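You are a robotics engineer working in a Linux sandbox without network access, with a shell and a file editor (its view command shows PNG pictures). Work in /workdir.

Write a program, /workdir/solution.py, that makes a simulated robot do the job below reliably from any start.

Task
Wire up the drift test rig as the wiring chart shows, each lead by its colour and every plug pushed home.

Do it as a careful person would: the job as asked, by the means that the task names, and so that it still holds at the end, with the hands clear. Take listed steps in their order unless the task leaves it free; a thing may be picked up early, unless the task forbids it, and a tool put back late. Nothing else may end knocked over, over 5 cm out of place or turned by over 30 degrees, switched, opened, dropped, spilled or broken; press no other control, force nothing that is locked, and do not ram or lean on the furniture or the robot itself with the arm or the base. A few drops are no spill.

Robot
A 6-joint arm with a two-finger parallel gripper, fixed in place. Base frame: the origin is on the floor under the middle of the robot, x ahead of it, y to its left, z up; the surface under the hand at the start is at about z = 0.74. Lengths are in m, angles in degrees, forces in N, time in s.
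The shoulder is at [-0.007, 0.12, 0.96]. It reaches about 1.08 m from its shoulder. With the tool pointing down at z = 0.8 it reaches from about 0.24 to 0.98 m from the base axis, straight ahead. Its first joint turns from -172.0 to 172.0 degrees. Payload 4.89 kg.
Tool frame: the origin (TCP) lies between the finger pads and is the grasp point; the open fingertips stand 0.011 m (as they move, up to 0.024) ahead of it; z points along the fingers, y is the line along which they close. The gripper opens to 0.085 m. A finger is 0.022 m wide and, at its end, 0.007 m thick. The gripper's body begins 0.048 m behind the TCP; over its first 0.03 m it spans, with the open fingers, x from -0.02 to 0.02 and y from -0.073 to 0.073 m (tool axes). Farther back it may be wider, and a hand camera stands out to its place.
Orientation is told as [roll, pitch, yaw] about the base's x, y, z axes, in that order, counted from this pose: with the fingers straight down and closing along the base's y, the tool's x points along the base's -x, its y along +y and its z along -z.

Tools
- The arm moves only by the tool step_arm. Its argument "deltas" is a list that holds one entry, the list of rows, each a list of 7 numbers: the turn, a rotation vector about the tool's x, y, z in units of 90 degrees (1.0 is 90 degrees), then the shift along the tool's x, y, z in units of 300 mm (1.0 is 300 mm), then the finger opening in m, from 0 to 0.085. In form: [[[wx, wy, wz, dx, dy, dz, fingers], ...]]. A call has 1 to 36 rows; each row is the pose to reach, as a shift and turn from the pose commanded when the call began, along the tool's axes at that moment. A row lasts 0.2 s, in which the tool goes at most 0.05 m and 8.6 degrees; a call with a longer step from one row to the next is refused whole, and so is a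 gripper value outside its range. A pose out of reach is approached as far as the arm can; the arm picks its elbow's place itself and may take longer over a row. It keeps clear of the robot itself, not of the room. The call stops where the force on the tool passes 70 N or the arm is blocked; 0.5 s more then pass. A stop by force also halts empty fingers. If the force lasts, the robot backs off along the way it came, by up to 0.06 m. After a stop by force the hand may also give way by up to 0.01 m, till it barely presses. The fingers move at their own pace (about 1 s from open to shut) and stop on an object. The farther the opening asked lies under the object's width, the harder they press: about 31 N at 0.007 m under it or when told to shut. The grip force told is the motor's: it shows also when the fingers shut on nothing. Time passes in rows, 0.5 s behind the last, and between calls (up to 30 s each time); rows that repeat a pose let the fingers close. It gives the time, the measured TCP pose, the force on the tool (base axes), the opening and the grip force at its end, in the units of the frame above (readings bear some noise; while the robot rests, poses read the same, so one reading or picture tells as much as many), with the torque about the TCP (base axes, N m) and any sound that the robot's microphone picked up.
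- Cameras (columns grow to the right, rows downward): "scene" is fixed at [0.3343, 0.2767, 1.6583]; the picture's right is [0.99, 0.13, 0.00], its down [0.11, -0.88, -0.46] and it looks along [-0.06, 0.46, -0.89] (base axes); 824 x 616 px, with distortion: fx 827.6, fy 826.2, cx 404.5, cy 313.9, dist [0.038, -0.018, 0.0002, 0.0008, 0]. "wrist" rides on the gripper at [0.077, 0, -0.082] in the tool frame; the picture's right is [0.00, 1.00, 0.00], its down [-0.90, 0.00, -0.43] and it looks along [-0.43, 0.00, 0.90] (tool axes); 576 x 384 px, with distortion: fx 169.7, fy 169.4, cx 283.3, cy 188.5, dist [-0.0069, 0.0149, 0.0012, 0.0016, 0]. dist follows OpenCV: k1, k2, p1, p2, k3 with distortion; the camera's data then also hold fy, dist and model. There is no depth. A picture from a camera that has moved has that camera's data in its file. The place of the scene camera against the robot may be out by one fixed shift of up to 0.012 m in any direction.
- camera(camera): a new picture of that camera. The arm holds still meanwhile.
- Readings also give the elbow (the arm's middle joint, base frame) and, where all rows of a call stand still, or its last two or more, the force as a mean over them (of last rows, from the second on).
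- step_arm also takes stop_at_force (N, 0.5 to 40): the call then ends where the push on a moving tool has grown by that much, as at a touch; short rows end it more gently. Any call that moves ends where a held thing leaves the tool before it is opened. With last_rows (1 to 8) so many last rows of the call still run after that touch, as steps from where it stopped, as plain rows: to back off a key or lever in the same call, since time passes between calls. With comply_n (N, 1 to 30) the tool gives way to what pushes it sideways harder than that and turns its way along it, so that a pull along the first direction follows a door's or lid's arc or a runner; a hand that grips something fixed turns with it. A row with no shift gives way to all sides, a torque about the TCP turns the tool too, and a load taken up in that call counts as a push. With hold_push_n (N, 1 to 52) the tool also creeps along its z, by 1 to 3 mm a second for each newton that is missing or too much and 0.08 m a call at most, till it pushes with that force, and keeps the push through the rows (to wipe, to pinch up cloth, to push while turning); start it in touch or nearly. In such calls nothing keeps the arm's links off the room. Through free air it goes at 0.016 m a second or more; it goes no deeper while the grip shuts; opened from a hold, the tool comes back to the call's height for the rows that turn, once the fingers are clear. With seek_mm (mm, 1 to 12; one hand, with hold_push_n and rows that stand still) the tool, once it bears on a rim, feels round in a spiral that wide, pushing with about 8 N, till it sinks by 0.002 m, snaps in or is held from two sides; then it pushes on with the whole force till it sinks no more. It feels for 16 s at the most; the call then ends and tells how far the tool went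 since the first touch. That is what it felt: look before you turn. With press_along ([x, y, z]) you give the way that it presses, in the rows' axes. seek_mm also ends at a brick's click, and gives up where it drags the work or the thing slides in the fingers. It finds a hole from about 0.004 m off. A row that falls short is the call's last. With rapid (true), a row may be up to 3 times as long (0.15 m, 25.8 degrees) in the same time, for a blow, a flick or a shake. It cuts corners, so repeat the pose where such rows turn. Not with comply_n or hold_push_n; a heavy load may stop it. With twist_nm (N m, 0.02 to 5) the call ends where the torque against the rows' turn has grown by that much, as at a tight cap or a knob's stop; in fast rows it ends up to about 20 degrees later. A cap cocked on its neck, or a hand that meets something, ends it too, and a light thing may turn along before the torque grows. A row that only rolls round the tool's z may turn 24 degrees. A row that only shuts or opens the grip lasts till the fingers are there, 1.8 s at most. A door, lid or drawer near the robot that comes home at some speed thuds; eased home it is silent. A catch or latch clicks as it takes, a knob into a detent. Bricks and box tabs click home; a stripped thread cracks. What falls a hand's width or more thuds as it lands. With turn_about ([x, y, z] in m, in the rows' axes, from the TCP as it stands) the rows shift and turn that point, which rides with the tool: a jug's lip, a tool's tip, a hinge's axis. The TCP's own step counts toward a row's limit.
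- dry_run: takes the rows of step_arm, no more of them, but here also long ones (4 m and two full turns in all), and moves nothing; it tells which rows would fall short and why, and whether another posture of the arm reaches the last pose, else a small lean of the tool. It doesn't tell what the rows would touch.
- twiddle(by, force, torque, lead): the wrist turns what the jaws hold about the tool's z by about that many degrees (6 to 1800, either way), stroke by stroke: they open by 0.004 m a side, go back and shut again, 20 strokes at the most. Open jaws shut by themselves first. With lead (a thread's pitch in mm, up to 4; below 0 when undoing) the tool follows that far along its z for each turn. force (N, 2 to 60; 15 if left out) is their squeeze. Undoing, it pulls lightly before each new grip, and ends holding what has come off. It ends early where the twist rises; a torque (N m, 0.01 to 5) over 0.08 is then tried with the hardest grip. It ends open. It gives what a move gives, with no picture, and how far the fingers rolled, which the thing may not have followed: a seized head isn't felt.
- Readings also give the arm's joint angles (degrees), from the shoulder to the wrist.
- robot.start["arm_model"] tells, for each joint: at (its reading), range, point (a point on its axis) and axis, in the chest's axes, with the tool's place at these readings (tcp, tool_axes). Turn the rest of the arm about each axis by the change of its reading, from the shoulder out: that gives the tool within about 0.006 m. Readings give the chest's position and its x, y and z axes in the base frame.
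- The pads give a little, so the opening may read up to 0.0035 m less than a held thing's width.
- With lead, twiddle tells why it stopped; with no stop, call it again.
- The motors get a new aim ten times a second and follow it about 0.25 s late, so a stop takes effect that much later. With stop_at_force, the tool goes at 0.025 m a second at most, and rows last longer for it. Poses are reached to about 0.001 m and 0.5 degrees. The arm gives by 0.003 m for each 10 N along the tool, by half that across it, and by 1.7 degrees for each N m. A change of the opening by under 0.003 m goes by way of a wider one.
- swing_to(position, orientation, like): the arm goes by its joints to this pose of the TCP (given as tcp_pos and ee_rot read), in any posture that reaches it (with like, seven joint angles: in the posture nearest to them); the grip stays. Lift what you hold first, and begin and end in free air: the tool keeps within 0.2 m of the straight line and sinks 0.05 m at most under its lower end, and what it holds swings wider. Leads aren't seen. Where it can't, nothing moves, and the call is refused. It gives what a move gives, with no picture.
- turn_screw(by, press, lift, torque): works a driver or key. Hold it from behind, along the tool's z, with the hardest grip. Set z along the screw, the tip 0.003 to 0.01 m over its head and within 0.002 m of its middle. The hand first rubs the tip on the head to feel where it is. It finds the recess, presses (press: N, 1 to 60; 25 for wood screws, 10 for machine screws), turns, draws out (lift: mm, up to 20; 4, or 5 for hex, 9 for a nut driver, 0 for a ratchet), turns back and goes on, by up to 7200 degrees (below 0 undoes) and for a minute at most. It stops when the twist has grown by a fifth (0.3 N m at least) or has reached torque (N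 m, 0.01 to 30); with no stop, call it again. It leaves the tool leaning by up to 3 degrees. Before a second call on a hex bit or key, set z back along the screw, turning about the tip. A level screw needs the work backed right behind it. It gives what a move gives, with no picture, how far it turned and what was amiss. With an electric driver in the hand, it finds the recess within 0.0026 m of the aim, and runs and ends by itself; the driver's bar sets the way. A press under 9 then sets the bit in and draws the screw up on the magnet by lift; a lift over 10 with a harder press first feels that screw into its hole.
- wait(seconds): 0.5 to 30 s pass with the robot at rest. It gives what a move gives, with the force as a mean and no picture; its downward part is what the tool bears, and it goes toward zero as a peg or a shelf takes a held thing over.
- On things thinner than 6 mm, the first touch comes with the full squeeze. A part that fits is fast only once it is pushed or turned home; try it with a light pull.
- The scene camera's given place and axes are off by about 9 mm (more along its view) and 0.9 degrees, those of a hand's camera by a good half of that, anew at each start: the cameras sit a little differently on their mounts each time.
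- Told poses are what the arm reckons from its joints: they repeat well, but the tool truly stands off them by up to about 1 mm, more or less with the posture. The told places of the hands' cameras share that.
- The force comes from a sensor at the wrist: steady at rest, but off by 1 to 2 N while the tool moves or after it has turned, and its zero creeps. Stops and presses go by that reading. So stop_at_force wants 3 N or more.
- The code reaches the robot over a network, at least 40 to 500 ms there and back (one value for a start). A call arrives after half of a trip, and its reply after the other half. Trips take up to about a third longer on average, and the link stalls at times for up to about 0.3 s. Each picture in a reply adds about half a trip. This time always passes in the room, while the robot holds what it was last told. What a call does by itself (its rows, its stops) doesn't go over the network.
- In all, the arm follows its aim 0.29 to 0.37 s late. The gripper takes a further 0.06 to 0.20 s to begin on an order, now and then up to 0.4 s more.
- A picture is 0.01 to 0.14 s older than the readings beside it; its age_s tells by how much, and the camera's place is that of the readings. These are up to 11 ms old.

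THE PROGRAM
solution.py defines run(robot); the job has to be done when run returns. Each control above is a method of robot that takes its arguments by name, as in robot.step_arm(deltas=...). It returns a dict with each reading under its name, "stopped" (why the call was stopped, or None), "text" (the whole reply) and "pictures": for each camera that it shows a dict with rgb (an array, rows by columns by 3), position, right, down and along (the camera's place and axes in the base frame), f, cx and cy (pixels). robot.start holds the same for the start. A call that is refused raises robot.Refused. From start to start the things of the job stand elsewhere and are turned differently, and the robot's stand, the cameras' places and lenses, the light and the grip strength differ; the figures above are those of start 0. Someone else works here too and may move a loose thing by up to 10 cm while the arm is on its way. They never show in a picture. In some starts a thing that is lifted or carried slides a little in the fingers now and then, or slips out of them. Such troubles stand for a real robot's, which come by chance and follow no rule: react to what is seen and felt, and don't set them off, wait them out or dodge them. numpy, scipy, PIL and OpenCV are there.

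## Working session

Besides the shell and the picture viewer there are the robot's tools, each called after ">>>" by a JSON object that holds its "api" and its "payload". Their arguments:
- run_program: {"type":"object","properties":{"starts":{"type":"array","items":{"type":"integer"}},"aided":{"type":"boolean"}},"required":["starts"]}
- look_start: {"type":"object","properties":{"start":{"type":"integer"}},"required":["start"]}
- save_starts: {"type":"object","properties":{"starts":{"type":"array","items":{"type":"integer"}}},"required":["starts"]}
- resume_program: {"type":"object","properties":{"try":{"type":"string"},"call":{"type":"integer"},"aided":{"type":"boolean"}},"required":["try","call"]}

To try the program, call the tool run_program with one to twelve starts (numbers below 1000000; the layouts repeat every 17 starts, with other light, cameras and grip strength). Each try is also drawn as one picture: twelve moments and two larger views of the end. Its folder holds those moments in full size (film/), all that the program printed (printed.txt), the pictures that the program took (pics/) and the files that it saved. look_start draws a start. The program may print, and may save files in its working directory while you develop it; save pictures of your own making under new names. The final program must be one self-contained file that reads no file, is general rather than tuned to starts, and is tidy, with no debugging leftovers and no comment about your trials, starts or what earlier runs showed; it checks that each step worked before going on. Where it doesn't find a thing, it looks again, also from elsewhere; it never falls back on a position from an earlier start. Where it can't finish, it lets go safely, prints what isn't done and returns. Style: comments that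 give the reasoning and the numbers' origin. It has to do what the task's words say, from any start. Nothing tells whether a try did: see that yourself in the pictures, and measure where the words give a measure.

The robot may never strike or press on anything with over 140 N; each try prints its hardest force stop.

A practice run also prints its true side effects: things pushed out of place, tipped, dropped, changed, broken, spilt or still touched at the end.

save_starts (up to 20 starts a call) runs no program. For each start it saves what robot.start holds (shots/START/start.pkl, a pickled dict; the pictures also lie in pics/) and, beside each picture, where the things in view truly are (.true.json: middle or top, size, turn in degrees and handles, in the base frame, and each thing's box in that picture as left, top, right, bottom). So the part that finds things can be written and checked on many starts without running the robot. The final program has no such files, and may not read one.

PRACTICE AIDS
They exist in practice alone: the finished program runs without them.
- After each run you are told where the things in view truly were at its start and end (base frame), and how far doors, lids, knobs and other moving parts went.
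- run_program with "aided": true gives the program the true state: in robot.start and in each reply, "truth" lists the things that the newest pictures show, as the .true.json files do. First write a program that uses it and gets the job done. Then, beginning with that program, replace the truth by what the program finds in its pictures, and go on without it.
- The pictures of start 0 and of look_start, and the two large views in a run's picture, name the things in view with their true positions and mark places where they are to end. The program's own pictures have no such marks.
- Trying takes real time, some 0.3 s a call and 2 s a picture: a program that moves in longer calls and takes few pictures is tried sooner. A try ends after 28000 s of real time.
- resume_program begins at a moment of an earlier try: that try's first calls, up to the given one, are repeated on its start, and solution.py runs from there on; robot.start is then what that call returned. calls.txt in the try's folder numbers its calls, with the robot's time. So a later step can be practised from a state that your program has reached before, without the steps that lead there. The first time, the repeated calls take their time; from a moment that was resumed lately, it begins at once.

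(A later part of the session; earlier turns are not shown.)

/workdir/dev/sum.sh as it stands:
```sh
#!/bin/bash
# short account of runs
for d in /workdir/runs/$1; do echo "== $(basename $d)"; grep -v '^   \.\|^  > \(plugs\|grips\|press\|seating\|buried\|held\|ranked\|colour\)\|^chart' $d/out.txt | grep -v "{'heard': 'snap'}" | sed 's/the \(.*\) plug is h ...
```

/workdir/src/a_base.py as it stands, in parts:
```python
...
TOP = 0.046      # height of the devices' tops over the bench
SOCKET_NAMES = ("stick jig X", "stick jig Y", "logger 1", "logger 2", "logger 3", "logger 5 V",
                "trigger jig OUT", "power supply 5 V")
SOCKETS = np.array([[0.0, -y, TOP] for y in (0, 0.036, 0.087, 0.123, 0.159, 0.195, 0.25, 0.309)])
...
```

>>> {"api": "run_program", "payload": {"starts": [17,19,20,24,25,26,29,32], "aided": true}}

```text
start 17: the program ran to its end; ended at 951 s after 510 calls; force stops 0; side effects: none; picture: runs/011_start17/film.png
truly, at the start (base frame, m): red lead middle [0.238, 0.657, 0.744]; red plug middle [0.283, 0.717, 0.747], turned -56.0 degrees; red plug middle [0.314, 0.672, 0.746], turned -61.0 degrees; yellow lead middle [0.391, 0.518, 0.743]; yellow plug middle [0.433, 0.581, 0.746], turned -52.0 degrees; yellow plug middle [0.461, 0.545, 0.746], turned -52.0 degrees; blue lead middle [0.218, 0.703, 0.745]; blue plug middle [0.227, 0.779, 0.746], turned -24.0 degrees; blue plug middle [0.267, 0.756, 0.746], turned -24.0 degrees; black lead middle [0.288, 0.577, 0.743]; black plug middle [0.333, 0.634, 0.746], turned -57.0 degrees; black plug middle [0.358, 0.596, 0.746], turned -57.0 degrees; door middle [-0.334, 0.546, 0.999], turned to 0.0 degrees (shut 0.0, open 100.0); door lever middle [-0.13, 0.75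, 1.021], turned to -0.0 degrees (shut 0.0, open 40.0)
truly, at the end (base frame, m): red lead middle [0.338, 0.806, 0.844]; red plug middle [0.306, 0.832, 0.796], turned -45.0 degrees; red plug middle [0.316, 0.782, 0.792], turned -56.0 degrees; yellow lead middle [0.367, 0.781, 0.864]; yellow plug middle [0.393, 0.745, 0.796], turned 135.0 degrees; yellow plug middle [0.332, 0.807, 0.796], turned 132.0 degrees; blue lead middle [0.45, 0.686, 0.864]; blue plug middle [0.419, 0.72, 0.796], turned -44.0 degrees; blue plug middle [0.483, 0.656, 0.796], turned -45.0 degrees; black lead middle [0.494, 0.656, 0.857]; black plug middle [0.525, 0.614, 0.798], turned 135.0 degrees; black plug middle [0.444, 0.694, 0.798], turned 136.0 degrees; wiring chart middle [0.534, 0.906, 0.873], turned -43.0 degrees; blue mailer left inner wall middle [0.535, 0.463, 0.741], turned to -0.0 degrees (shut 90.0, open 0.0); blue mailer left wall top middle [0.562, 0.436, 0.741], turned to -0.0 degrees (shut 90.0, open 0.0)
truly, parts that move: door turns from 0 (shut) to 100 (open) degrees: 0 at the start, 0 to 0 on the way, 0 at the end; door lever turns from 0 (shut) to 40 (open) degrees: -0 at the start, -0 to -0 on the way, -0 at the end; blue mailer left inner wall turns from 90 (shut) to 0 (open) degrees: -0 at the start, -0 to -0 on the way, -0 at the end; blue mailer left wall top turns from 90 (shut) to 0 (open) degrees: -0 at the start, -0 to -0 on the way, -0 at the end; blue mailer left outer wall turns from 90 (shut) to 0 (open) degrees: -0 at the start, -0 to -0 on the way, -0 at the end; blue mailer left back ear turns from 90 (shut) to 0 (open) degrees: 0 at the start, 0 to 0 on the way, 0 at the end; blue mailer left front ear turns from 90 (shut) to 0 (open) degrees: -0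 at the start, -0 to -0 on the way, -0 at the end

start 19: the program ran to its end; ended at 480 s after 278 calls; force stops 0; side effects: none; picture: runs/011_start19/film.png
truly, at the start (base frame, m): red lead middle [0.318, 0.569, 0.743]; red plug middle [0.353, 0.634, 0.746], turned -46.0 degrees; red plug middle [0.385, 0.601, 0.746], turned -46.0 degrees; yellow lead middle [0.421, 0.396, 0.743]; yellow plug middle [0.444, 0.467, 0.746], turned -36.0 degrees; yellow plug middle [0.481, 0.44, 0.746], turned -36.0 degrees; blue lead middle [0.261, 0.606, 0.743]; blue plug middle [0.269, 0.68, 0.746], turned -24.0 degrees; blue plug middle [0.311, 0.662, 0.746], turned -24.0 degrees; black lead middle [0.386, 0.517, 0.743]; black plug middle [0.42, 0.581, 0.746], turned -46.0 degrees; black plug middle [0.452, 0.548, 0.746], turned -46.0 degrees; blue mailer left front ear middle [0.611, 0.266, 0.741], turned to -0.0 degrees (shut 90.0, open 0.0); blue mailer left wall top middle [0.633, 0.365, 0.741], turned to -0.0 degrees (shut 90.0, open 0.0); blue mailer left inner wall middle [0.606, 0.392, 0.741], turned to -0.0 degrees (shut 90.0, open 0.0); blue mailer left outer wall middle [0.66, 0.338, 0.741], turned to -0.0 degrees (shut 90.0, open 0.0)
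truly, at the end (base frame, m): red lead middle [0.411, 0.734, 0.864]; red plug middle [0.438, 0.7, 0.796], turned 136.0 degrees; red plug middle [0.377, 0.761, 0.796], turned 134.0 degrees; yellow lead middle [0.436, 0.707, 0.865]; yellow plug middle [0.464, 0.674, 0.796], turned 136.0 degrees; yellow plug middle [0.403, 0.736, 0.796], turned 136.0 degrees; blue lead middle [0.525, 0.621, 0.864]; blue plug middle [0.554, 0.585, 0.796], turned 136.0 degrees; blue plug middle [0.489, 0.649, 0.796], turned 135.0 degrees; black lead middle [0.557, 0.586, 0.862]; black plug middle [0.595, 0.543, 0.798], turned 135.0 degrees; black plug middle [0.515, 0.623, 0.798], turned 135.0 degrees; blue mailer left inner wall middle [0.606, 0.392, 0.741], turned to -0.0 degrees (shut 90.0, open 0.0); blue mailer left wall top middle [0.633, 0.365, 0.741], turned to -0.0 degrees (shut 90.0, open 0.0); blue mailer left outer wall middle [0.66, 0.338, 0.741], turned to -0.0 degrees (shut 90.0, open 0.0); blue mailer left front ear middle [0.611, 0.266, 0.741], turned to -0.0 degrees (shut 90.0, open 0.0)
truly, parts that move: blue mailer left front ear turns from 90 (shut) to 0 (open) degrees: -0 at the start, -0 to -0 on the way, -0 at the end; blue mailer left wall top turns from 90 (shut) to 0 (open) degrees: -0 at the start, -0 to -0 on the way, -0 at the end; blue mailer left inner wall turns from 90 (shut) to 0 (open) degrees: -0 at the start, -0 to -0 on the way, -0 at the end; blue mailer left outer wall turns from 90 (shut) to 0 (open) degrees: -0 at the start, -0 to -0 on the way, -0 at the end; blue mailer left back ear turns from 90 (shut) to 0 (open) degrees: 0 at the start, 0 to 0 on the way, 0 at the end; door lever turns from 0 (shut) to 40 (open) degrees: -0 at the start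, -0 to -0 on the way, -0 at the end

start 20: the program ran to its end; ended at 461 s after 264 calls; force stops 0; side effects: none; picture: runs/011_start20/film.png
truly, at the start (base frame, m): red lead middle [0.252, 0.541, 0.743]; red plug middle [0.29, 0.605, 0.746], turned -48.0 degrees; red plug middle [0.321, 0.57, 0.746], turned -48.0 degrees; yellow lead middle [0.368, 0.38, 0.743]; yellow plug middle [0.364, 0.455, 0.746], turned -15.0 degrees; yellow plug middle [0.409, 0.443, 0.746], turned -15.0 degrees; blue lead middle [0.19, 0.603, 0.743]; blue plug middle [0.2, 0.677, 0.746], turned -26.0 degrees; blue plug middle [0.241, 0.657, 0.746], turned -25.0 degrees; black lead middle [0.381, 0.489, 0.743]; black plug middle [0.413, 0.542, 0.746], turned -32.0 degrees; black plug middle [0.451, 0.517, 0.746], turned -32.0 degrees; blue mailer left inner wall middle [0.535, 0.392, 0.741], turned to -0.0 degrees (shut 90.0, open 0.0)
truly, at the end (base frame, m): red lead middle [0.34, 0.735, 0.864]; red plug middle [0.368, 0.7, 0.796], turned 135.0 degrees; red plug middle [0.306, 0.761, 0.796], turned 135.0 degrees; yellow lead middle [0.364, 0.708, 0.865]; yellow plug middle [0.393, 0.675, 0.796], turned 134.0 degrees; yellow plug middle [0.331, 0.736, 0.796], turned 135.0 degrees; blue lead middle [0.455, 0.621, 0.864]; blue plug middle [0.483, 0.585, 0.796], turned 135.0 degrees; blue plug middle [0.419, 0.649, 0.796], turned 135.0 degrees; black lead middle [0.492, 0.58, 0.859]; black plug middle [0.524, 0.543, 0.798], turned 135.0 degrees; black plug middle [0.444, 0.624, 0.798], turned 135.0 degrees; blue mailer left inner wall middle [0.535, 0.392, 0.741], turned to -0.0 degrees (shut 90.0, open 0.0); blue mailer left wall top middle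 [0.562, 0.366, 0.741], turned to -0.0 degrees (shut 90.0, open 0.0); blue mailer left outer wall middle [0.59, 0.338, 0.741], turned to -0.0 degrees (shut 90.0, open 0.0); blue mailer left front ear middle [0.541, 0.266, 0.741], turned to -0.0 degrees (shut 90.0, open 0.0)
truly, parts that move: blue mailer left inner wall turns from 90 (shut) to 0 (open) degrees: -0 at the start, -0 to -0 on the way, -0 at the end; blue mailer left wall top turns from 90 (shut) to 0 (open) degrees: -0 at the start, -0 to -0 on the way, -0 at the end; blue mailer left outer wall turns from 90 (shut) to 0 (open) degrees: -0 at the start, -0 to -0 on the way, -0 at the end; blue mailer left back ear turns from 90 (shut) to 0 (open) degrees: 0 at the start, 0 to 0 on the way, 0 at the end; door lever turns from 0 (shut) to 40 (open) degrees: -0 at the start, -0 to -0 on the way, -0 at the end; blue mailer left front ear turns from 90 (shut) to 0 (open) degrees: -0 at the start, -0 to -0 on the way, -0 at the end

start 24: the program ran to its end; ended at 476 s after 300 calls; force stops 0; side effects: none; picture: runs/011_start24/film.png
truly, at the start (base frame, m): red lead middle [0.392, 0.568, 0.743]; red plug middle [0.433, 0.63, 0.746], turned -51.0 degrees; red plug middle [0.462, 0.594, 0.746], turned -51.0 degrees; yellow lead middle [0.548, 0.41, 0.743]; yellow plug middle [0.568, 0.482, 0.746], turned -34.0 degrees; yellow plug middle [0.606, 0.457, 0.746], turned -34.0 degrees; blue lead middle [0.329, 0.634, 0.743]; blue plug middle [0.364, 0.699, 0.746], turned -47.0 degrees; blue plug middle [0.396, 0.666, 0.746], turned -46.0 degrees; black lead middle [0.448, 0.497, 0.743]; black plug middle [0.484, 0.561, 0.746], turned -48.0 degrees; black plug middle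 [0.515, 0.526, 0.746], turned -48.0 degrees; blue mailer left front ear middle [0.682, 0.266, 0.741], turned to -0.0 degrees (shut 90.0, open 0.0); blue mailer front wall middle [0.758, 0.189, 0.741], turned to 0.0 degrees (shut 90.0, open 0.0)
truly, at the end (base frame, m): red lead middle [0.482, 0.734, 0.864]; red plug middle [0.509, 0.7, 0.796], turned 135.0 degrees; red plug middle [0.447, 0.761, 0.796], turned 136.0 degrees; yellow lead middle [0.506, 0.708, 0.865]; yellow plug middle [0.535, 0.675, 0.796], turned 135.0 degrees; yellow plug middle [0.473, 0.736, 0.796], turned 134.0 degrees; blue lead middle [0.595, 0.62, 0.864]; blue plug middle [0.624, 0.585, 0.796], turned 136.0 degrees; blue plug middle [0.56, 0.649, 0.796], turned 135.0 degrees; black lead middle [0.628, 0.585, 0.862]; black plug middle [0.666, 0.543, 0.798], turned 136.0 degrees; black plug middle [0.585, 0.623, 0.798], turned 134.0 degrees; blue mailer left inner wall middle [0.677, 0.392, 0.741], turned to -0.0 degrees (shut 90.0, open 0.0); blue mailer left wall top middle [0.704, 0.366, 0.741], turned to -0.0 degrees (shut 90.0, open 0.0); blue mailer left outer wall middle [0.731, 0.338, 0.741], turned to -0.0 degrees (shut 90.0, open 0.0); wiring chart middle [0.66, 0.845, 0.873], turned -47.0 degrees
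truly, parts that move: blue mailer left front ear turns from 90 (shut) to 0 (open) degrees: -0 at the start, -0 to -0 on the way, -0 at the end; blue mailer front wall turns from 90 (shut) to 0 (open) degrees: 0 at the start, 0 to 0 on the way, 0 at the end; blue mailer left inner wall turns from 90 (shut) to 0 (open) degrees: -0 at the start, -0 to -0 on the way, -0 at the end; blue mailer left wall top turns from 90 (shut) to 0 (open) degrees: -0 at the start, -0 to -0 on the way, -0 at the end; blue mailer left outer wall turns from 90 (shut) to 0 (open) degrees: -0 at the start, -0 to -0 on the way, -0 at the end; blue mailer left back ear turns from 90 (shut) to 0 (open) degrees: 0 at the start, 0 to 0 on the way, 0 at the end; blue mailer left lid wing turns from 90 (shut) to 0 (open) degrees: 0 at the start, 0 to 0 on the way, 0 at the end

start 25: the program ran to its end; ended at 492 s after 273 calls; force stops 0; side effects: none; picture: runs/011_start25/film.png
truly, at the start (base frame, m): red lead middle [0.312, 0.617, 0.743]; red plug middle [0.343, 0.685, 0.746], turned -42.0 degrees; red plug middle [0.377, 0.654, 0.746], turned -42.0 degrees; yellow lead middle [0.427, 0.466, 0.743]; yellow plug middle [0.45, 0.537, 0.746], turned -36.0 degrees; yellow plug middle [0.487, 0.511, 0.746], turned -36.0 degrees; blue lead middle [0.229, 0.738, 0.743]; blue plug middle [0.284, 0.788, 0.746], turned -66.0 degrees; blue plug middle [0.303, 0.746, 0.746], turned -66.0 degrees; black lead middle [0.356, 0.56, 0.743]; black plug middle [0.398, 0.619, 0.746], turned -54.0 degrees; black plug middle [0.425, 0.581, 0.746], turned -54.0 degrees; blue mailer left front ear middle [0.611, 0.337, 0.741], turned to -0.0 degrees (shut 90.0, open 0.0);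 blue mailer left inner wall middle [0.606, 0.463, 0.741], turned to -0.0 degrees (shut 90.0, open 0.0); blue mailer left wall top middle [0.633, 0.436, 0.741], turned to -0.0 degrees (shut 90.0, open 0.0); blue mailer front wall middle [0.687, 0.26, 0.741], turned to 0.0 degrees (shut 90.0, open 0.0)
truly, at the end (base frame, m): red lead middle [0.411, 0.805, 0.864]; red plug middle [0.438, 0.771, 0.796], turned 135.0 degrees; red plug middle [0.377, 0.832, 0.796], turned 133.0 degrees; yellow lead middle [0.436, 0.778, 0.865]; yellow plug middle [0.464, 0.745, 0.796], turned 136.0 degrees; yellow plug middle [0.402, 0.807, 0.796], turned 135.0 degrees; blue lead middle [0.525, 0.691, 0.864]; blue plug middle [0.553, 0.655, 0.796], turned 137.0 degrees; blue plug middle [0.489, 0.72, 0.796], turned 135.0 degrees; black lead middle [0.557, 0.656, 0.862]; black plug middle [0.595, 0.614, 0.798], turned 136.0 degrees; black plug middle [0.515, 0.694, 0.798], turned 136.0 degrees; blue mailer left inner wall middle [0.606, 0.463, 0.741], turned to -0.0 degrees (shut 90.0, open 0.0); blue mailer left wall top middle [0.633, 0.436, 0.741], turned to -0.0 degrees (shut 90.0, open 0.0); blue mailer left outer wall middle [0.66, 0.409, 0.741], turned to -0.0 degrees (shut 90.0, open 0.0); wiring chart middle [0.593, 0.909, 0.873], turned -48.0 degrees
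truly, parts that move: blue mailer left front ear turns from 90 (shut) to 0 (open) degrees: -0 at the start, -0 to -0 on the way, -0 at the end; blue mailer left inner wall turns from 90 (shut) to 0 (open) degrees: -0 at the start, -0 to -0 on the way, -0 at the end; blue mailer left wall top turns from 90 (shut) to 0 (open) degrees: -0 at the start, -0 to -0 on the way, -0 at the end; blue mailer front wall turns from 90 (shut) to 0 (open) degrees: 0 at the start, 0 to 0 on the way, 0 at the end; blue mailer left outer wall turns from 90 (shut) to 0 (open) degrees: -0 at the start, -0 to -0 on the way, -0 at the end; door lever turns from 0 (shut) to 40 (open) degrees: -0 at the start, -0 to -0 on the way, -0 at the end; blue mailer left back ear turns from 90 (shut) to 0 (open) degrees: 0 at the start, 0 to 0 on the way, 0 at the end

start 26: the program ran to its end; ended at 499 s after 274 calls; force stops 0; side effects: none; picture: runs/011_start26/film.png
truly, at the start (base frame, m): red lead middle [0.32, 0.611, 0.743]; red plug middle [0.358, 0.675, 0.746], turned -48.0 degrees; red plug middle [0.389, 0.641, 0.746], turned -48.0 degrees; yellow lead middle [0.373, 0.429, 0.742]; yellow plug middle [0.405, 0.497, 0.746], turned -43.0 degrees; yellow plug middle [0.439, 0.466, 0.746], turned -43.0 degrees; blue lead middle [0.208, 0.674, 0.743]; blue plug middle [0.258, 0.729, 0.746], turned -60.0 degrees; blue plug middle [0.281, 0.689, 0.746], turned -60.0 degrees; black lead middle [0.406, 0.531, 0.743]; black plug middle [0.44, 0.588, 0.746], turned -38.0 degrees; black plug middle [0.476, 0.56, 0.746], turned -38.0 degrees; blue mailer left inner wall middle [0.571, 0.428, 0.741], turned to -0.0 degrees (shut 90.0, open 0.0)
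truly, at the end (base frame, m): red lead middle [0.376, 0.77, 0.864]; red plug middle [0.403, 0.735, 0.796], turned 135.0 degrees; red plug middle [0.342, 0.797, 0.796], turned 135.0 degrees; yellow lead middle [0.4, 0.743, 0.865]; yellow plug middle [0.428, 0.71, 0.796], turned 135.0 degrees; yellow plug middle [0.367, 0.771, 0.796], turned 135.0 degrees; blue lead middle [0.49, 0.656, 0.864]; blue plug middle [0.518, 0.62, 0.796], turned 135.0 degrees; blue plug middle [0.454, 0.684, 0.796], turned 136.0 degrees; black lead middle [0.525, 0.616, 0.86]; black plug middle [0.559, 0.578, 0.798], turned 133.0 degrees; black plug middle [0.479, 0.659, 0.798], turned 134.0 degrees; blue mailer left inner wall middle [0.571, 0.428, 0.741], turned to -0.0 degrees (shut 90.0, open 0.0); blue mailer left wall top middle [0.598, 0.401, 0.741], turned to -0.0 degrees (shut 90.0, open 0.0); blue mailer left outer wall middle [0.625, 0.373, 0.741], turned to -0.0 degrees (shut 90.0, open 0.0); wiring chart middle [0.557, 0.878, 0.873], turned -43.0 degrees
truly, parts that move: blue mailer left inner wall turns from 90 (shut) to 0 (open) degrees: -0 at the start, -0 to -0 on the way, -0 at the end; blue mailer left wall top turns from 90 (shut) to 0 (open) degrees: -0 at the start, -0 to -0 on the way, -0 at the end; blue mailer left outer wall turns from 90 (shut) to 0 (open) degrees: -0 at the start, -0 to -0 on the way, -0 at the end; blue mailer left front ear turns from 90 (shut) to 0 (open) degrees: -0 at the start, -0 to -0 on the way, -0 at the end; blue mailer left back ear turns from 90 (shut) to 0 (open) degrees: 0 at the start, 0 to 0 on the way, 0 at the end

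start 29: the program ran to its end; ended at 453 s after 273 calls; force stops 0; side effects: none; picture: runs/011_start29/film.png
truly, at the start (base frame, m): red lead middle [0.466, 0.596, 0.743]; red plug middle [0.487, 0.668, 0.746], turned -35.0 degrees; red plug middle [0.525, 0.641, 0.746], turned -35.0 degrees; yellow lead middle [0.55, 0.433, 0.743]; yellow plug middle [0.584, 0.499, 0.746], turned -45.0 degrees; yellow plug middle [0.616, 0.467, 0.746], turned -45.0 degrees; blue lead middle [0.341, 0.72, 0.743]; blue plug middle [0.393, 0.774, 0.746], turned -62.0 degrees; blue plug middle [0.414, 0.733, 0.746], turned -62.0 degrees; black lead middle [0.526, 0.533, 0.743]; black plug middle [0.548, 0.602, 0.746], turned -36.0 degrees; black plug middle [0.585, 0.575, 0.746], turned -36.0 degrees; door lever middle [0.047, 0.715, 1.021], turned to -0.0 degrees (shut 0.0, open 40.0); door middle [-0.157, 0.511, 0.999], turned to 0.0 degrees (shut 0.0, open 100.0)
truly, at the end (base frame, m): red lead middle [0.517, 0.77, 0.864]; red plug middle [0.544, 0.735, 0.796], turned 135.0 degrees; red plug middle [0.483, 0.797, 0.795], turned 135.0 degrees; yellow lead middle [0.541, 0.743, 0.865]; yellow plug middle [0.57, 0.71, 0.796], turned 135.0 degrees; yellow plug middle [0.508, 0.772, 0.795], turned 134.0 degrees; blue lead middle [0.631, 0.656, 0.864]; blue plug middle [0.659, 0.62, 0.796], turned 136.0 degrees; blue plug middle [0.595, 0.684, 0.796], turned 135.0 degrees; black lead middle [0.663, 0.621, 0.862]; black plug middle [0.701, 0.578, 0.798], turned 135.0 degrees; black plug middle [0.621, 0.659, 0.798], turned 135.0 degrees; blue mailer left inner wall middle [0.712, 0.428, 0.741], turned to -0.0 degrees (shut 90.0, open 0.0);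 blue mailer left wall top middle [0.739, 0.401, 0.741], turned to -0.0 degrees (shut 90.0, open 0.0); wiring chart middle [0.717, 0.854, 0.873], turned -45.0 degrees; blue mailer left outer wall middle [0.766, 0.374, 0.741], turned to -0.0 degrees (shut 90.0, open 0.0)
truly, parts that move: door lever turns from 0 (shut) to 40 (open) degrees: -0 at the start, -0 to -0 on the way, -0 at the end; door turns from 0 (shut) to 100 (open) degrees: 0 at the start, 0 to 0 on the way, 0 at the end; blue mailer left inner wall turns from 90 (shut) to 0 (open) degrees: -0 at the start, -0 to -0 on the way, -0 at the end; blue mailer left wall top turns from 90 (shut) to 0 (open) degrees: -0 at the start, -0 to -0 on the way, -0 at the end; blue mailer left outer wall turns from 90 (shut) to 0 (open) degrees: -0 at the start, -0 to -0 on the way, -0 at the end; blue mailer left front ear turns from 90 (shut) to 0 (open) degrees: -0 at the start, -0 to -0 on the way, -0 at the end; blue mailer left back ear turns from 90 (shut) to 0 (open) degrees: 0 at the start, 0 to 0 on the way, 0 at the end

start 32: the program ran to its end; ended at 436 s after 271 calls; force stops 0; side effects: none; picture: runs/011_start32/film.png
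truly, at the start (base frame, m): red lead middle [0.367, 0.706, 0.743]; red plug middle [0.419, 0.76, 0.746], turned -62.0 degrees; red plug middle [0.441, 0.719, 0.746], turned -62.0 degrees; yellow lead middle [0.521, 0.53, 0.743]; yellow plug middle [0.534, 0.604, 0.746], turned -27.0 degrees; yellow plug middle [0.575, 0.583, 0.746], turned -27.0 degrees; blue lead middle [0.259, 0.732, 0.743]; blue plug middle [0.312, 0.785, 0.746], turned -63.0 degrees; blue plug middle [0.333, 0.744, 0.746], turned -63.0 degrees; black lead middle [0.456, 0.612, 0.743]; black plug middle [0.481, 0.681, 0.746], turned -39.0 degrees; black plug middle [0.517, 0.652, 0.746], turned -39.0 degrees; blue mailer left front ear middle [0.647, 0.372, 0.741], turned to -0.0 degrees (shut 90.0, open 0.0); blue mailer left inner wall middle [0.642, 0.498, 0.741], turned to -0.0 degrees (shut 90.0, open 0.0); blue mailer left wall top middle [0.668, 0.472, 0.741], turned to -0.0 degrees (shut 90.0, open 0.0); blue mailer left outer wall middle [0.696, 0.444, 0.741], turned to -0.0 degrees (shut 90.0, open 0.0)
truly, at the end (base frame, m): red lead middle [0.447, 0.84, 0.864]; red plug middle [0.474, 0.806, 0.796], turned 135.0 degrees; red plug middle [0.412, 0.867, 0.796], turned 135.0 degrees; yellow lead middle [0.471, 0.814, 0.865]; yellow plug middle [0.499, 0.781, 0.796], turned 135.0 degrees; yellow plug middle [0.438, 0.842, 0.796], turned 134.0 degrees; blue lead middle [0.561, 0.727, 0.864]; blue plug middle [0.589, 0.691, 0.796], turned 136.0 degrees; blue plug middle [0.525, 0.755, 0.796], turned 135.0 degrees; black lead middle [0.593, 0.692, 0.862]; black plug middle [0.631, 0.649, 0.798], turned 136.0 degrees; black plug middle [0.55, 0.73, 0.798], turned 135.0 degrees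; blue mailer left inner wall middle [0.642, 0.498, 0.741], turned to -0.0 degrees (shut 90.0, open 0.0); blue mailer left wall top middle [0.668, 0.472, 0.741], turned to -0.0 degrees (shut 90.0, open 0.0); wiring chart middle [0.619, 0.936, 0.873], turned -46.0 degrees; blue mailer left outer wall middle [0.696, 0.444, 0.741], turned to -0.0 degrees (shut 90.0, open 0.0)
truly, parts that move: blue mailer left front ear turns from 90 (shut) to 0 (open) degrees: -0 at the start, -0 to -0 on the way, -0 at the end; blue mailer left inner wall turns from 90 (shut) to 0 (open) degrees: -0 at the start, -0 to -0 on the way, -0 at the end; blue mailer left wall top turns from 90 (shut) to 0 (open) degrees: -0 at the start, -0 to -0 on the way, -0 at the end; blue mailer left outer wall turns from 90 (shut) to 0 (open) degrees: -0 at the start, -0 to -0 on the way, -0 at the end; door lever turns from 0 (shut) to 40 (open) degrees: -0 at the start, -0 to -0 on the way, -0 at the end; blue mailer left back ear turns from 90 (shut) to 0 (open) degrees: 0 at the start, 0 to 0 on the way, 0 at the end
```

```bash
cd /workdir; dev/sum.sh '011*' 160 | sed 's/ tilt / t/g; s/stick jig //g; s/trigger jig //g; s/power supply/PS/g; s/logger/L/g; s/=0.00/=/g' | grep -v "> cal" | cut -c1-800
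```

```text
== 011_start17
 hov [-0.3 -0.8  0.2] t1; OK yellow L 2; gap3=11;  hov [-1.4  0.2 -1.1] t3; 
   ! #66 t=127.1 step<press<insert<plug_in [0.3146, 0.79, 0.829] [0.8, -48.8, 44.1] F [0.9, 0.7, 2.0] w 0.012 27.6 q7 15.9 stopped in row 11: the force on the t
 hov [-3.1 -0.1  0.1] t7; 
   ! #70 t=135.1 step<press<insert<plug_in [0.3156, 0.7908, 0.8305] [0.0, -45.0, 45.1] F [0.3, -0.3, 0.8] w 0.012 28.1 q7 16.1 stopped in row 11: the force on t
 hov [-0.5 -0.4  0.3] t1; OK yellow Y;  hov [-0.6 -0.9  0.1] t1; OK black PS 5 V; gap7=10;  hov [-2.2  0.3  1.9] t2;  hov [-3.5  0.1  1.6] t6; 
   ! #142 t=269.0 step<press<insert<plug_in [0.4284, 0.6791, 0.8228] [0.3, -44.3, 44.7] F [0.1, 0.5, 2.1] w 0.012 28.2 q7 6.2 stopped in row 11: the force on th
 hov [-1.5  0.3  1.6] t3; OK black L 5 V;  hov [-1.4 -0.3  0.3] t1; 
  > caught [[-0.0245 -4.1012  0.33  ]; [ 2.3443  3.6084 -0.24  ]; [ 0.1121  1.188  -0.3   ]] 
  > caught [[-1.1071 -3.3456  0.45  ]; [1.0789 3.2607 0.95  ]; [0.5086 0.5944 2.41  ]] 
  > caught [[ 0.6048 -4.0936  0.83  ]; [ 2.6831  4.3441 -0.2   ]; [ 0.1614  1.3931 -0.04  ]] 
 hov [-2.2  0.8 -5.5] t23; 
   ! #212 t=403.0 step<press<insert<plug_in [0.2909, 0.8179, 0.8341] [0.6, -36.2, 44.9] F [-1.6, -0.5, 2.5] w 0.012 27.7 q7 19.8 stopped in row 9: the force on 
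 hov [ 0.5  0.4 -1. ] t31;  hov [-0.4  2.9 -1.3] t27;  hov [-0.5 -2.6 -0.3] t28;  hov [-0.1  2.2 -0.8] t33;  hov [ 0.9 -2.6 -0.5] t33; 
  > caught [[-0.5926 -1.5562  1.67  ]; [-0.1427  1.4282  2.14  ]; [-0.5083 -0.8631  2.57  ]] 
 hov [ 1.1 -0.   6. ] t54; 
  > caught [[-0.9385 -2.1858  1.86  ]; [0.0483 1.3365 2.09  ]; [-0.8473 -1.3867  2.28  ]] 
 hov [ 1.9 -0.4 10.4] t86; 
  > caught [[ 0.1982 -0.2544 -0.06  ]; [-0.3264  1.2442 -0.61  ]; [ 0.3249  0.3821 -0.15  ]] 
 hov [ 2.9 -0.2  8.5] t78; 
  > caught [[-1.0375 -2.1011  1.32  ]; [-1.5221  1.9997  1.91  ]; [-1.4629 -0.8569 -0.28  ]] 
trying again: the red plug does not go into X
   ! #299 t=576.1 step<put_down<free_hand<work [0.3772, 0.6141, 0.7851] [0.2, 50.3, -155.0] F [-0.5, -0.1, 1.7] w 0.012 27.6 q7 -155.4 stopped in row 3: the for
   ! #321 t=625.6 step<move<carry<plug_in<work [0.4227, 0.5955, 0.8629] [-0.1, -39.9, 44.9] F [-3.4, 2.1, 0.3] w 0.0 21.0 q7 2.7  {'heard': 'thud'}
trying again: the blue plug has left the fingers
 hov [-0.4  0.2 -0.2] t1; OK blue OUT; gap6=26;  hov [-0.7  1.  -0.9] t2; OK blue L 3; 
trying again: from near by, no red plug can be gripped where one was seen
 hov [ 0.1 -0.1 -0.3] t1; OK red X; gap0=14; 
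   ! #445 t=850.0 step<pick<plug_in<work [0.3181, 0.7807, 0.8134] [3.4, -21.8, 33.2] F [-0.9, -1.0, -0.4] w 0.0243 0.0 q7 29.4 stopped in row 7: the force on th
trying again: the fingers met something beside the red plug
trying again: the arm did not arrive: out of reach
trying again: the arm did not arrive: out of reach
trying again: the arm did not arrive: out of reach
trying again: the arm did not arrive: out of reach
trying again: the arm did not arrive: out of reach
trying again: the arm did not arrive: out of reach
trying again: the arm did not arrive: out of reach
trying again: the arm did not arrive: out of reach
trying again: the arm did not arrive: out of reach
   ! #482 t=905.2 step<put_down<free_hand<work [0.3066, 0.7715, 0.7986] [0.1, -58.2, 44.7] F [-3.1, -3.1, 1.9] w 0.012 27.6 q7 13.2 stopped in row 2: the force 
gap0=13; 
trying again: the arm did not arrive: out of reach
trying again: the arm did not arrive: out of reach
trying again: the arm did not arrive: out of reach
trying again: the arm did not arrive: out of reach
can't go on: the arm did not arrive: out of reach
not done: no plug is home in L 1
real 1059 cpu 54
== 011_start19
 hov [-0.5 -0.5  1. ] t0; OK red L 1; gap2=09;  hov [-0.3 -1.   1.5] t2; OK red X;  hov [-1.6  0.1  0.3] t9; 
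   ! #100 t=185.6 step<press<insert<plug_in [0.3881, 0.7209, 0.8285] [0.6, -39.6, 44.6] F [-0.5, -0.6, 0.9] w 0.012 38.2 q7 10.6 stopped in row 10: the force on
 hov [-1.8 -0.4  1.8] t13; 
   ! #104 t=193.1 step<press<insert<plug_in [0.3883, 0.7213, 0.8293] [0.2, -36.1, 45.4] F [-0.5, -0.3, 1.5] w 0.012 37.6 q7 10.3 stopped in row 11: the force on
 hov [ 0.4 -0.3  1.3] t5; OK yellow Y; gap1=12;  hov [ 0.7 -0.6  1.9] t2; OK yellow L 2;  hov [-0.6  0.1  1.1] t1; OK blue L 3; gap4=16;  hov [-0.1 -0.9  0.8] t1; OK blue OUT;  hov [-1.3 -0.5  1.6] t1; OK black PS 5 V; gap7=09;  hov [-1.5 -0.8  3.2] t1; OK black L 5 V; gap0=18; gap1=17; gap2=12; gap3=13; gap4=16; gap5=09; gap6=21; gap7=05; 
done: all eight plugs are home, as the chart shows
real 482 cpu 33
== 011_start20
 hov [-1.5 -0.5 -0.2] t1; OK red L 1; gap2=14;  hov [-1.2  0.4 -0.9] t1; OK red X;  hov [-0.3 -0.   0. ] t3; OK yellow Y; gap1=10;  hov [-1.   0.5 -0.2] t2; OK yellow L 2;  hov [-1.4  0.4 -0.2] t1; OK blue L 3; gap4=15;  hov [-1.8  0.1 -0.5] t2; OK blue OUT;  hov [-1.1 -0.   0.9] t0; OK black L 5 V; gap5=12;  hov [-2.2  0.5  0.2] t2; OK black PS 5 V; gap0=25; gap1=12; gap2=14; gap3=15; gap4=14; gap5=14; gap6=18; gap7=09; 
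done: all eight plugs are home, as the chart shows
real 494 cpu 33
== 011_start24
 hov [-1.2 -0.3 -1.5] t1; OK red L 1; gap2=09;  hov [-0.1  0.2  0.1] t3; OK red X;  hov [-0.9  0.  -1.9] t3; OK yellow L 2; gap3=09;  hov [-1.1  0.1  0.6] t2; 
   ! #126 t=210.8 step<press<insert<plug_in [0.4569, 0.7191, 0.8269] [0.1, -48.9, 45.0] F [0.7, 0.0, 1.2] w 0.012 25.9 q7 5.6 stopped in row 11: the force on th
 hov [-2.2 -0.7  1.4] t6;  hov [-0.   0.5  0.6] t2; OK yellow Y;  hov [-1.1 -0.4 -1.7] t0; OK blue OUT; gap6=21; 
   ! #194 t=319.2 step<move<carry<plug_in<work [0.5452, 0.6332, 0.8406] [-0.1, -47.7, 45.1] F [0.1, 0.4, 1.1] w 0.0 21.0 q7 -1.9 stopped in row 7: the held thin
trying again: the blue plug has left the fingers
 hov [-0.3 -0.   0.1] t0; OK blue L 3;  hov [-0.6  0.4 -1.2] t1; OK black L 5 V; gap5=07;  hov [-1.1 -0.2  0.3] t2; OK black PS 5 V; gap0=18; gap1=13; gap2=14; gap3=12; gap4=17; gap5=05; gap6=17; gap7=08; 
done: all eight plugs are home, as the chart shows
real 494 cpu 38
== 011_start25
 hov [-0.8  0.1 -0.6] t1; OK red L 1; gap2=09;  hov [ 0.1 -0.3  0.4] t2; OK red X;  hov [-0.9 -0.1 -0.6] t1; OK yellow Y; gap1=11;  hov [0.2 0.4 0.3] t1; OK yellow L 2;  hov [-1.  -0.   0.2] t1; OK blue L 3; gap4=16;  hov [-0.7 -0.3  0.4] t3; OK blue OUT;  hov [-0.4 -0.1 -0.6] t1; OK black PS 5 V; gap7=10;  hov [-0.9  0.1  0.6] t1; OK black L 5 V; gap0=19; gap1=13; gap2=14; gap3=14; gap4=13; gap5=03; gap6=26; gap7=08; 
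done: all eight plugs are home, as the chart shows
real 488 cpu 33
== 011_start26
 hov [-1.1 -0.1 -0.2] t1; OK red L 1; gap2=08;  hov [-1.3  0.1 -0.9] t1; OK red X;  hov [-1.3 -0.6 -0.9] t1; OK yellow Y; gap1=11;  hov [-0.3  0.1 -0.4] t4;  hov [-1.6 -0.2  0.1] t2; OK yellow L 2;  hov [-1.4 -0.6 -0.7] t3; OK blue OUT; gap6=22;  hov [-1.3  0.5 -0.3] t1; OK blue L 3;  hov [-1.   0.1 -0.6] t1; OK black L 5 V; gap5=10;  hov [-2.  -0.  -0.1] t2; OK black PS 5 V; gap0=15; gap1=12; gap2=14; gap3=11; gap4=14; gap5=09; gap6=16; gap7=07; 
done: all eight plugs are home, as the chart shows
real 494 cpu 29
== 011_start29
 hov [-0.9 -0.7 -1.5] t1; OK red X; gap0=16;  hov [0.8 0.3 0. ] t3; OK red L 1;  hov [-0.3 -0.6 -1.1] t1; OK yellow Y; gap1=10;  hov [-0.6 -0.6  0.7] t1; OK yellow L 2;  hov [-0.5 -1.  -0.4] t0; OK blue L 3; gap4=13;  hov [ 0.8  0.3 -0.8] t2; OK blue OUT;  hov [-0.4 -0.8 -1.2] t1; OK black PS 5 V; gap7=05;  hov [ 0.2 -0.7  0.1] t0; OK black L 5 V; gap0=18; gap1=13; gap2=11; gap3=08; gap4=13; gap5=03; gap6=19; gap7=08; 
done: all eight plugs are home, as the chart shows
real 490 cpu 31
== 011_start32
 hov [-1.6  0.2  0.3] t1; OK red L 1; gap2=10;  hov [-1.6  0.6 -0.3] t1; OK red X;  hov [-0.2  0.3  0.5] t1; OK yellow L 2; gap3=09;  hov [-1.4  0.1 -0.7] t1; OK yellow Y;  hov [-1.3  0.   0.9] t1; OK blue OUT; gap6=19;  hov [-1.   0.5 -0.4] t0; OK blue L 3;  hov [-0.7  0.6  0.2] t1; OK black L 5 V; gap5=11;  hov [-0.8 -0.2 -0. ] t1; OK black PS 5 V; gap0=18; gap1=04; gap2=09; gap3=09; gap4=12; gap5=04; gap6=21; gap7=07; 
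done: all eight plugs are home, as the chart shows
real 482 cpu 35
```

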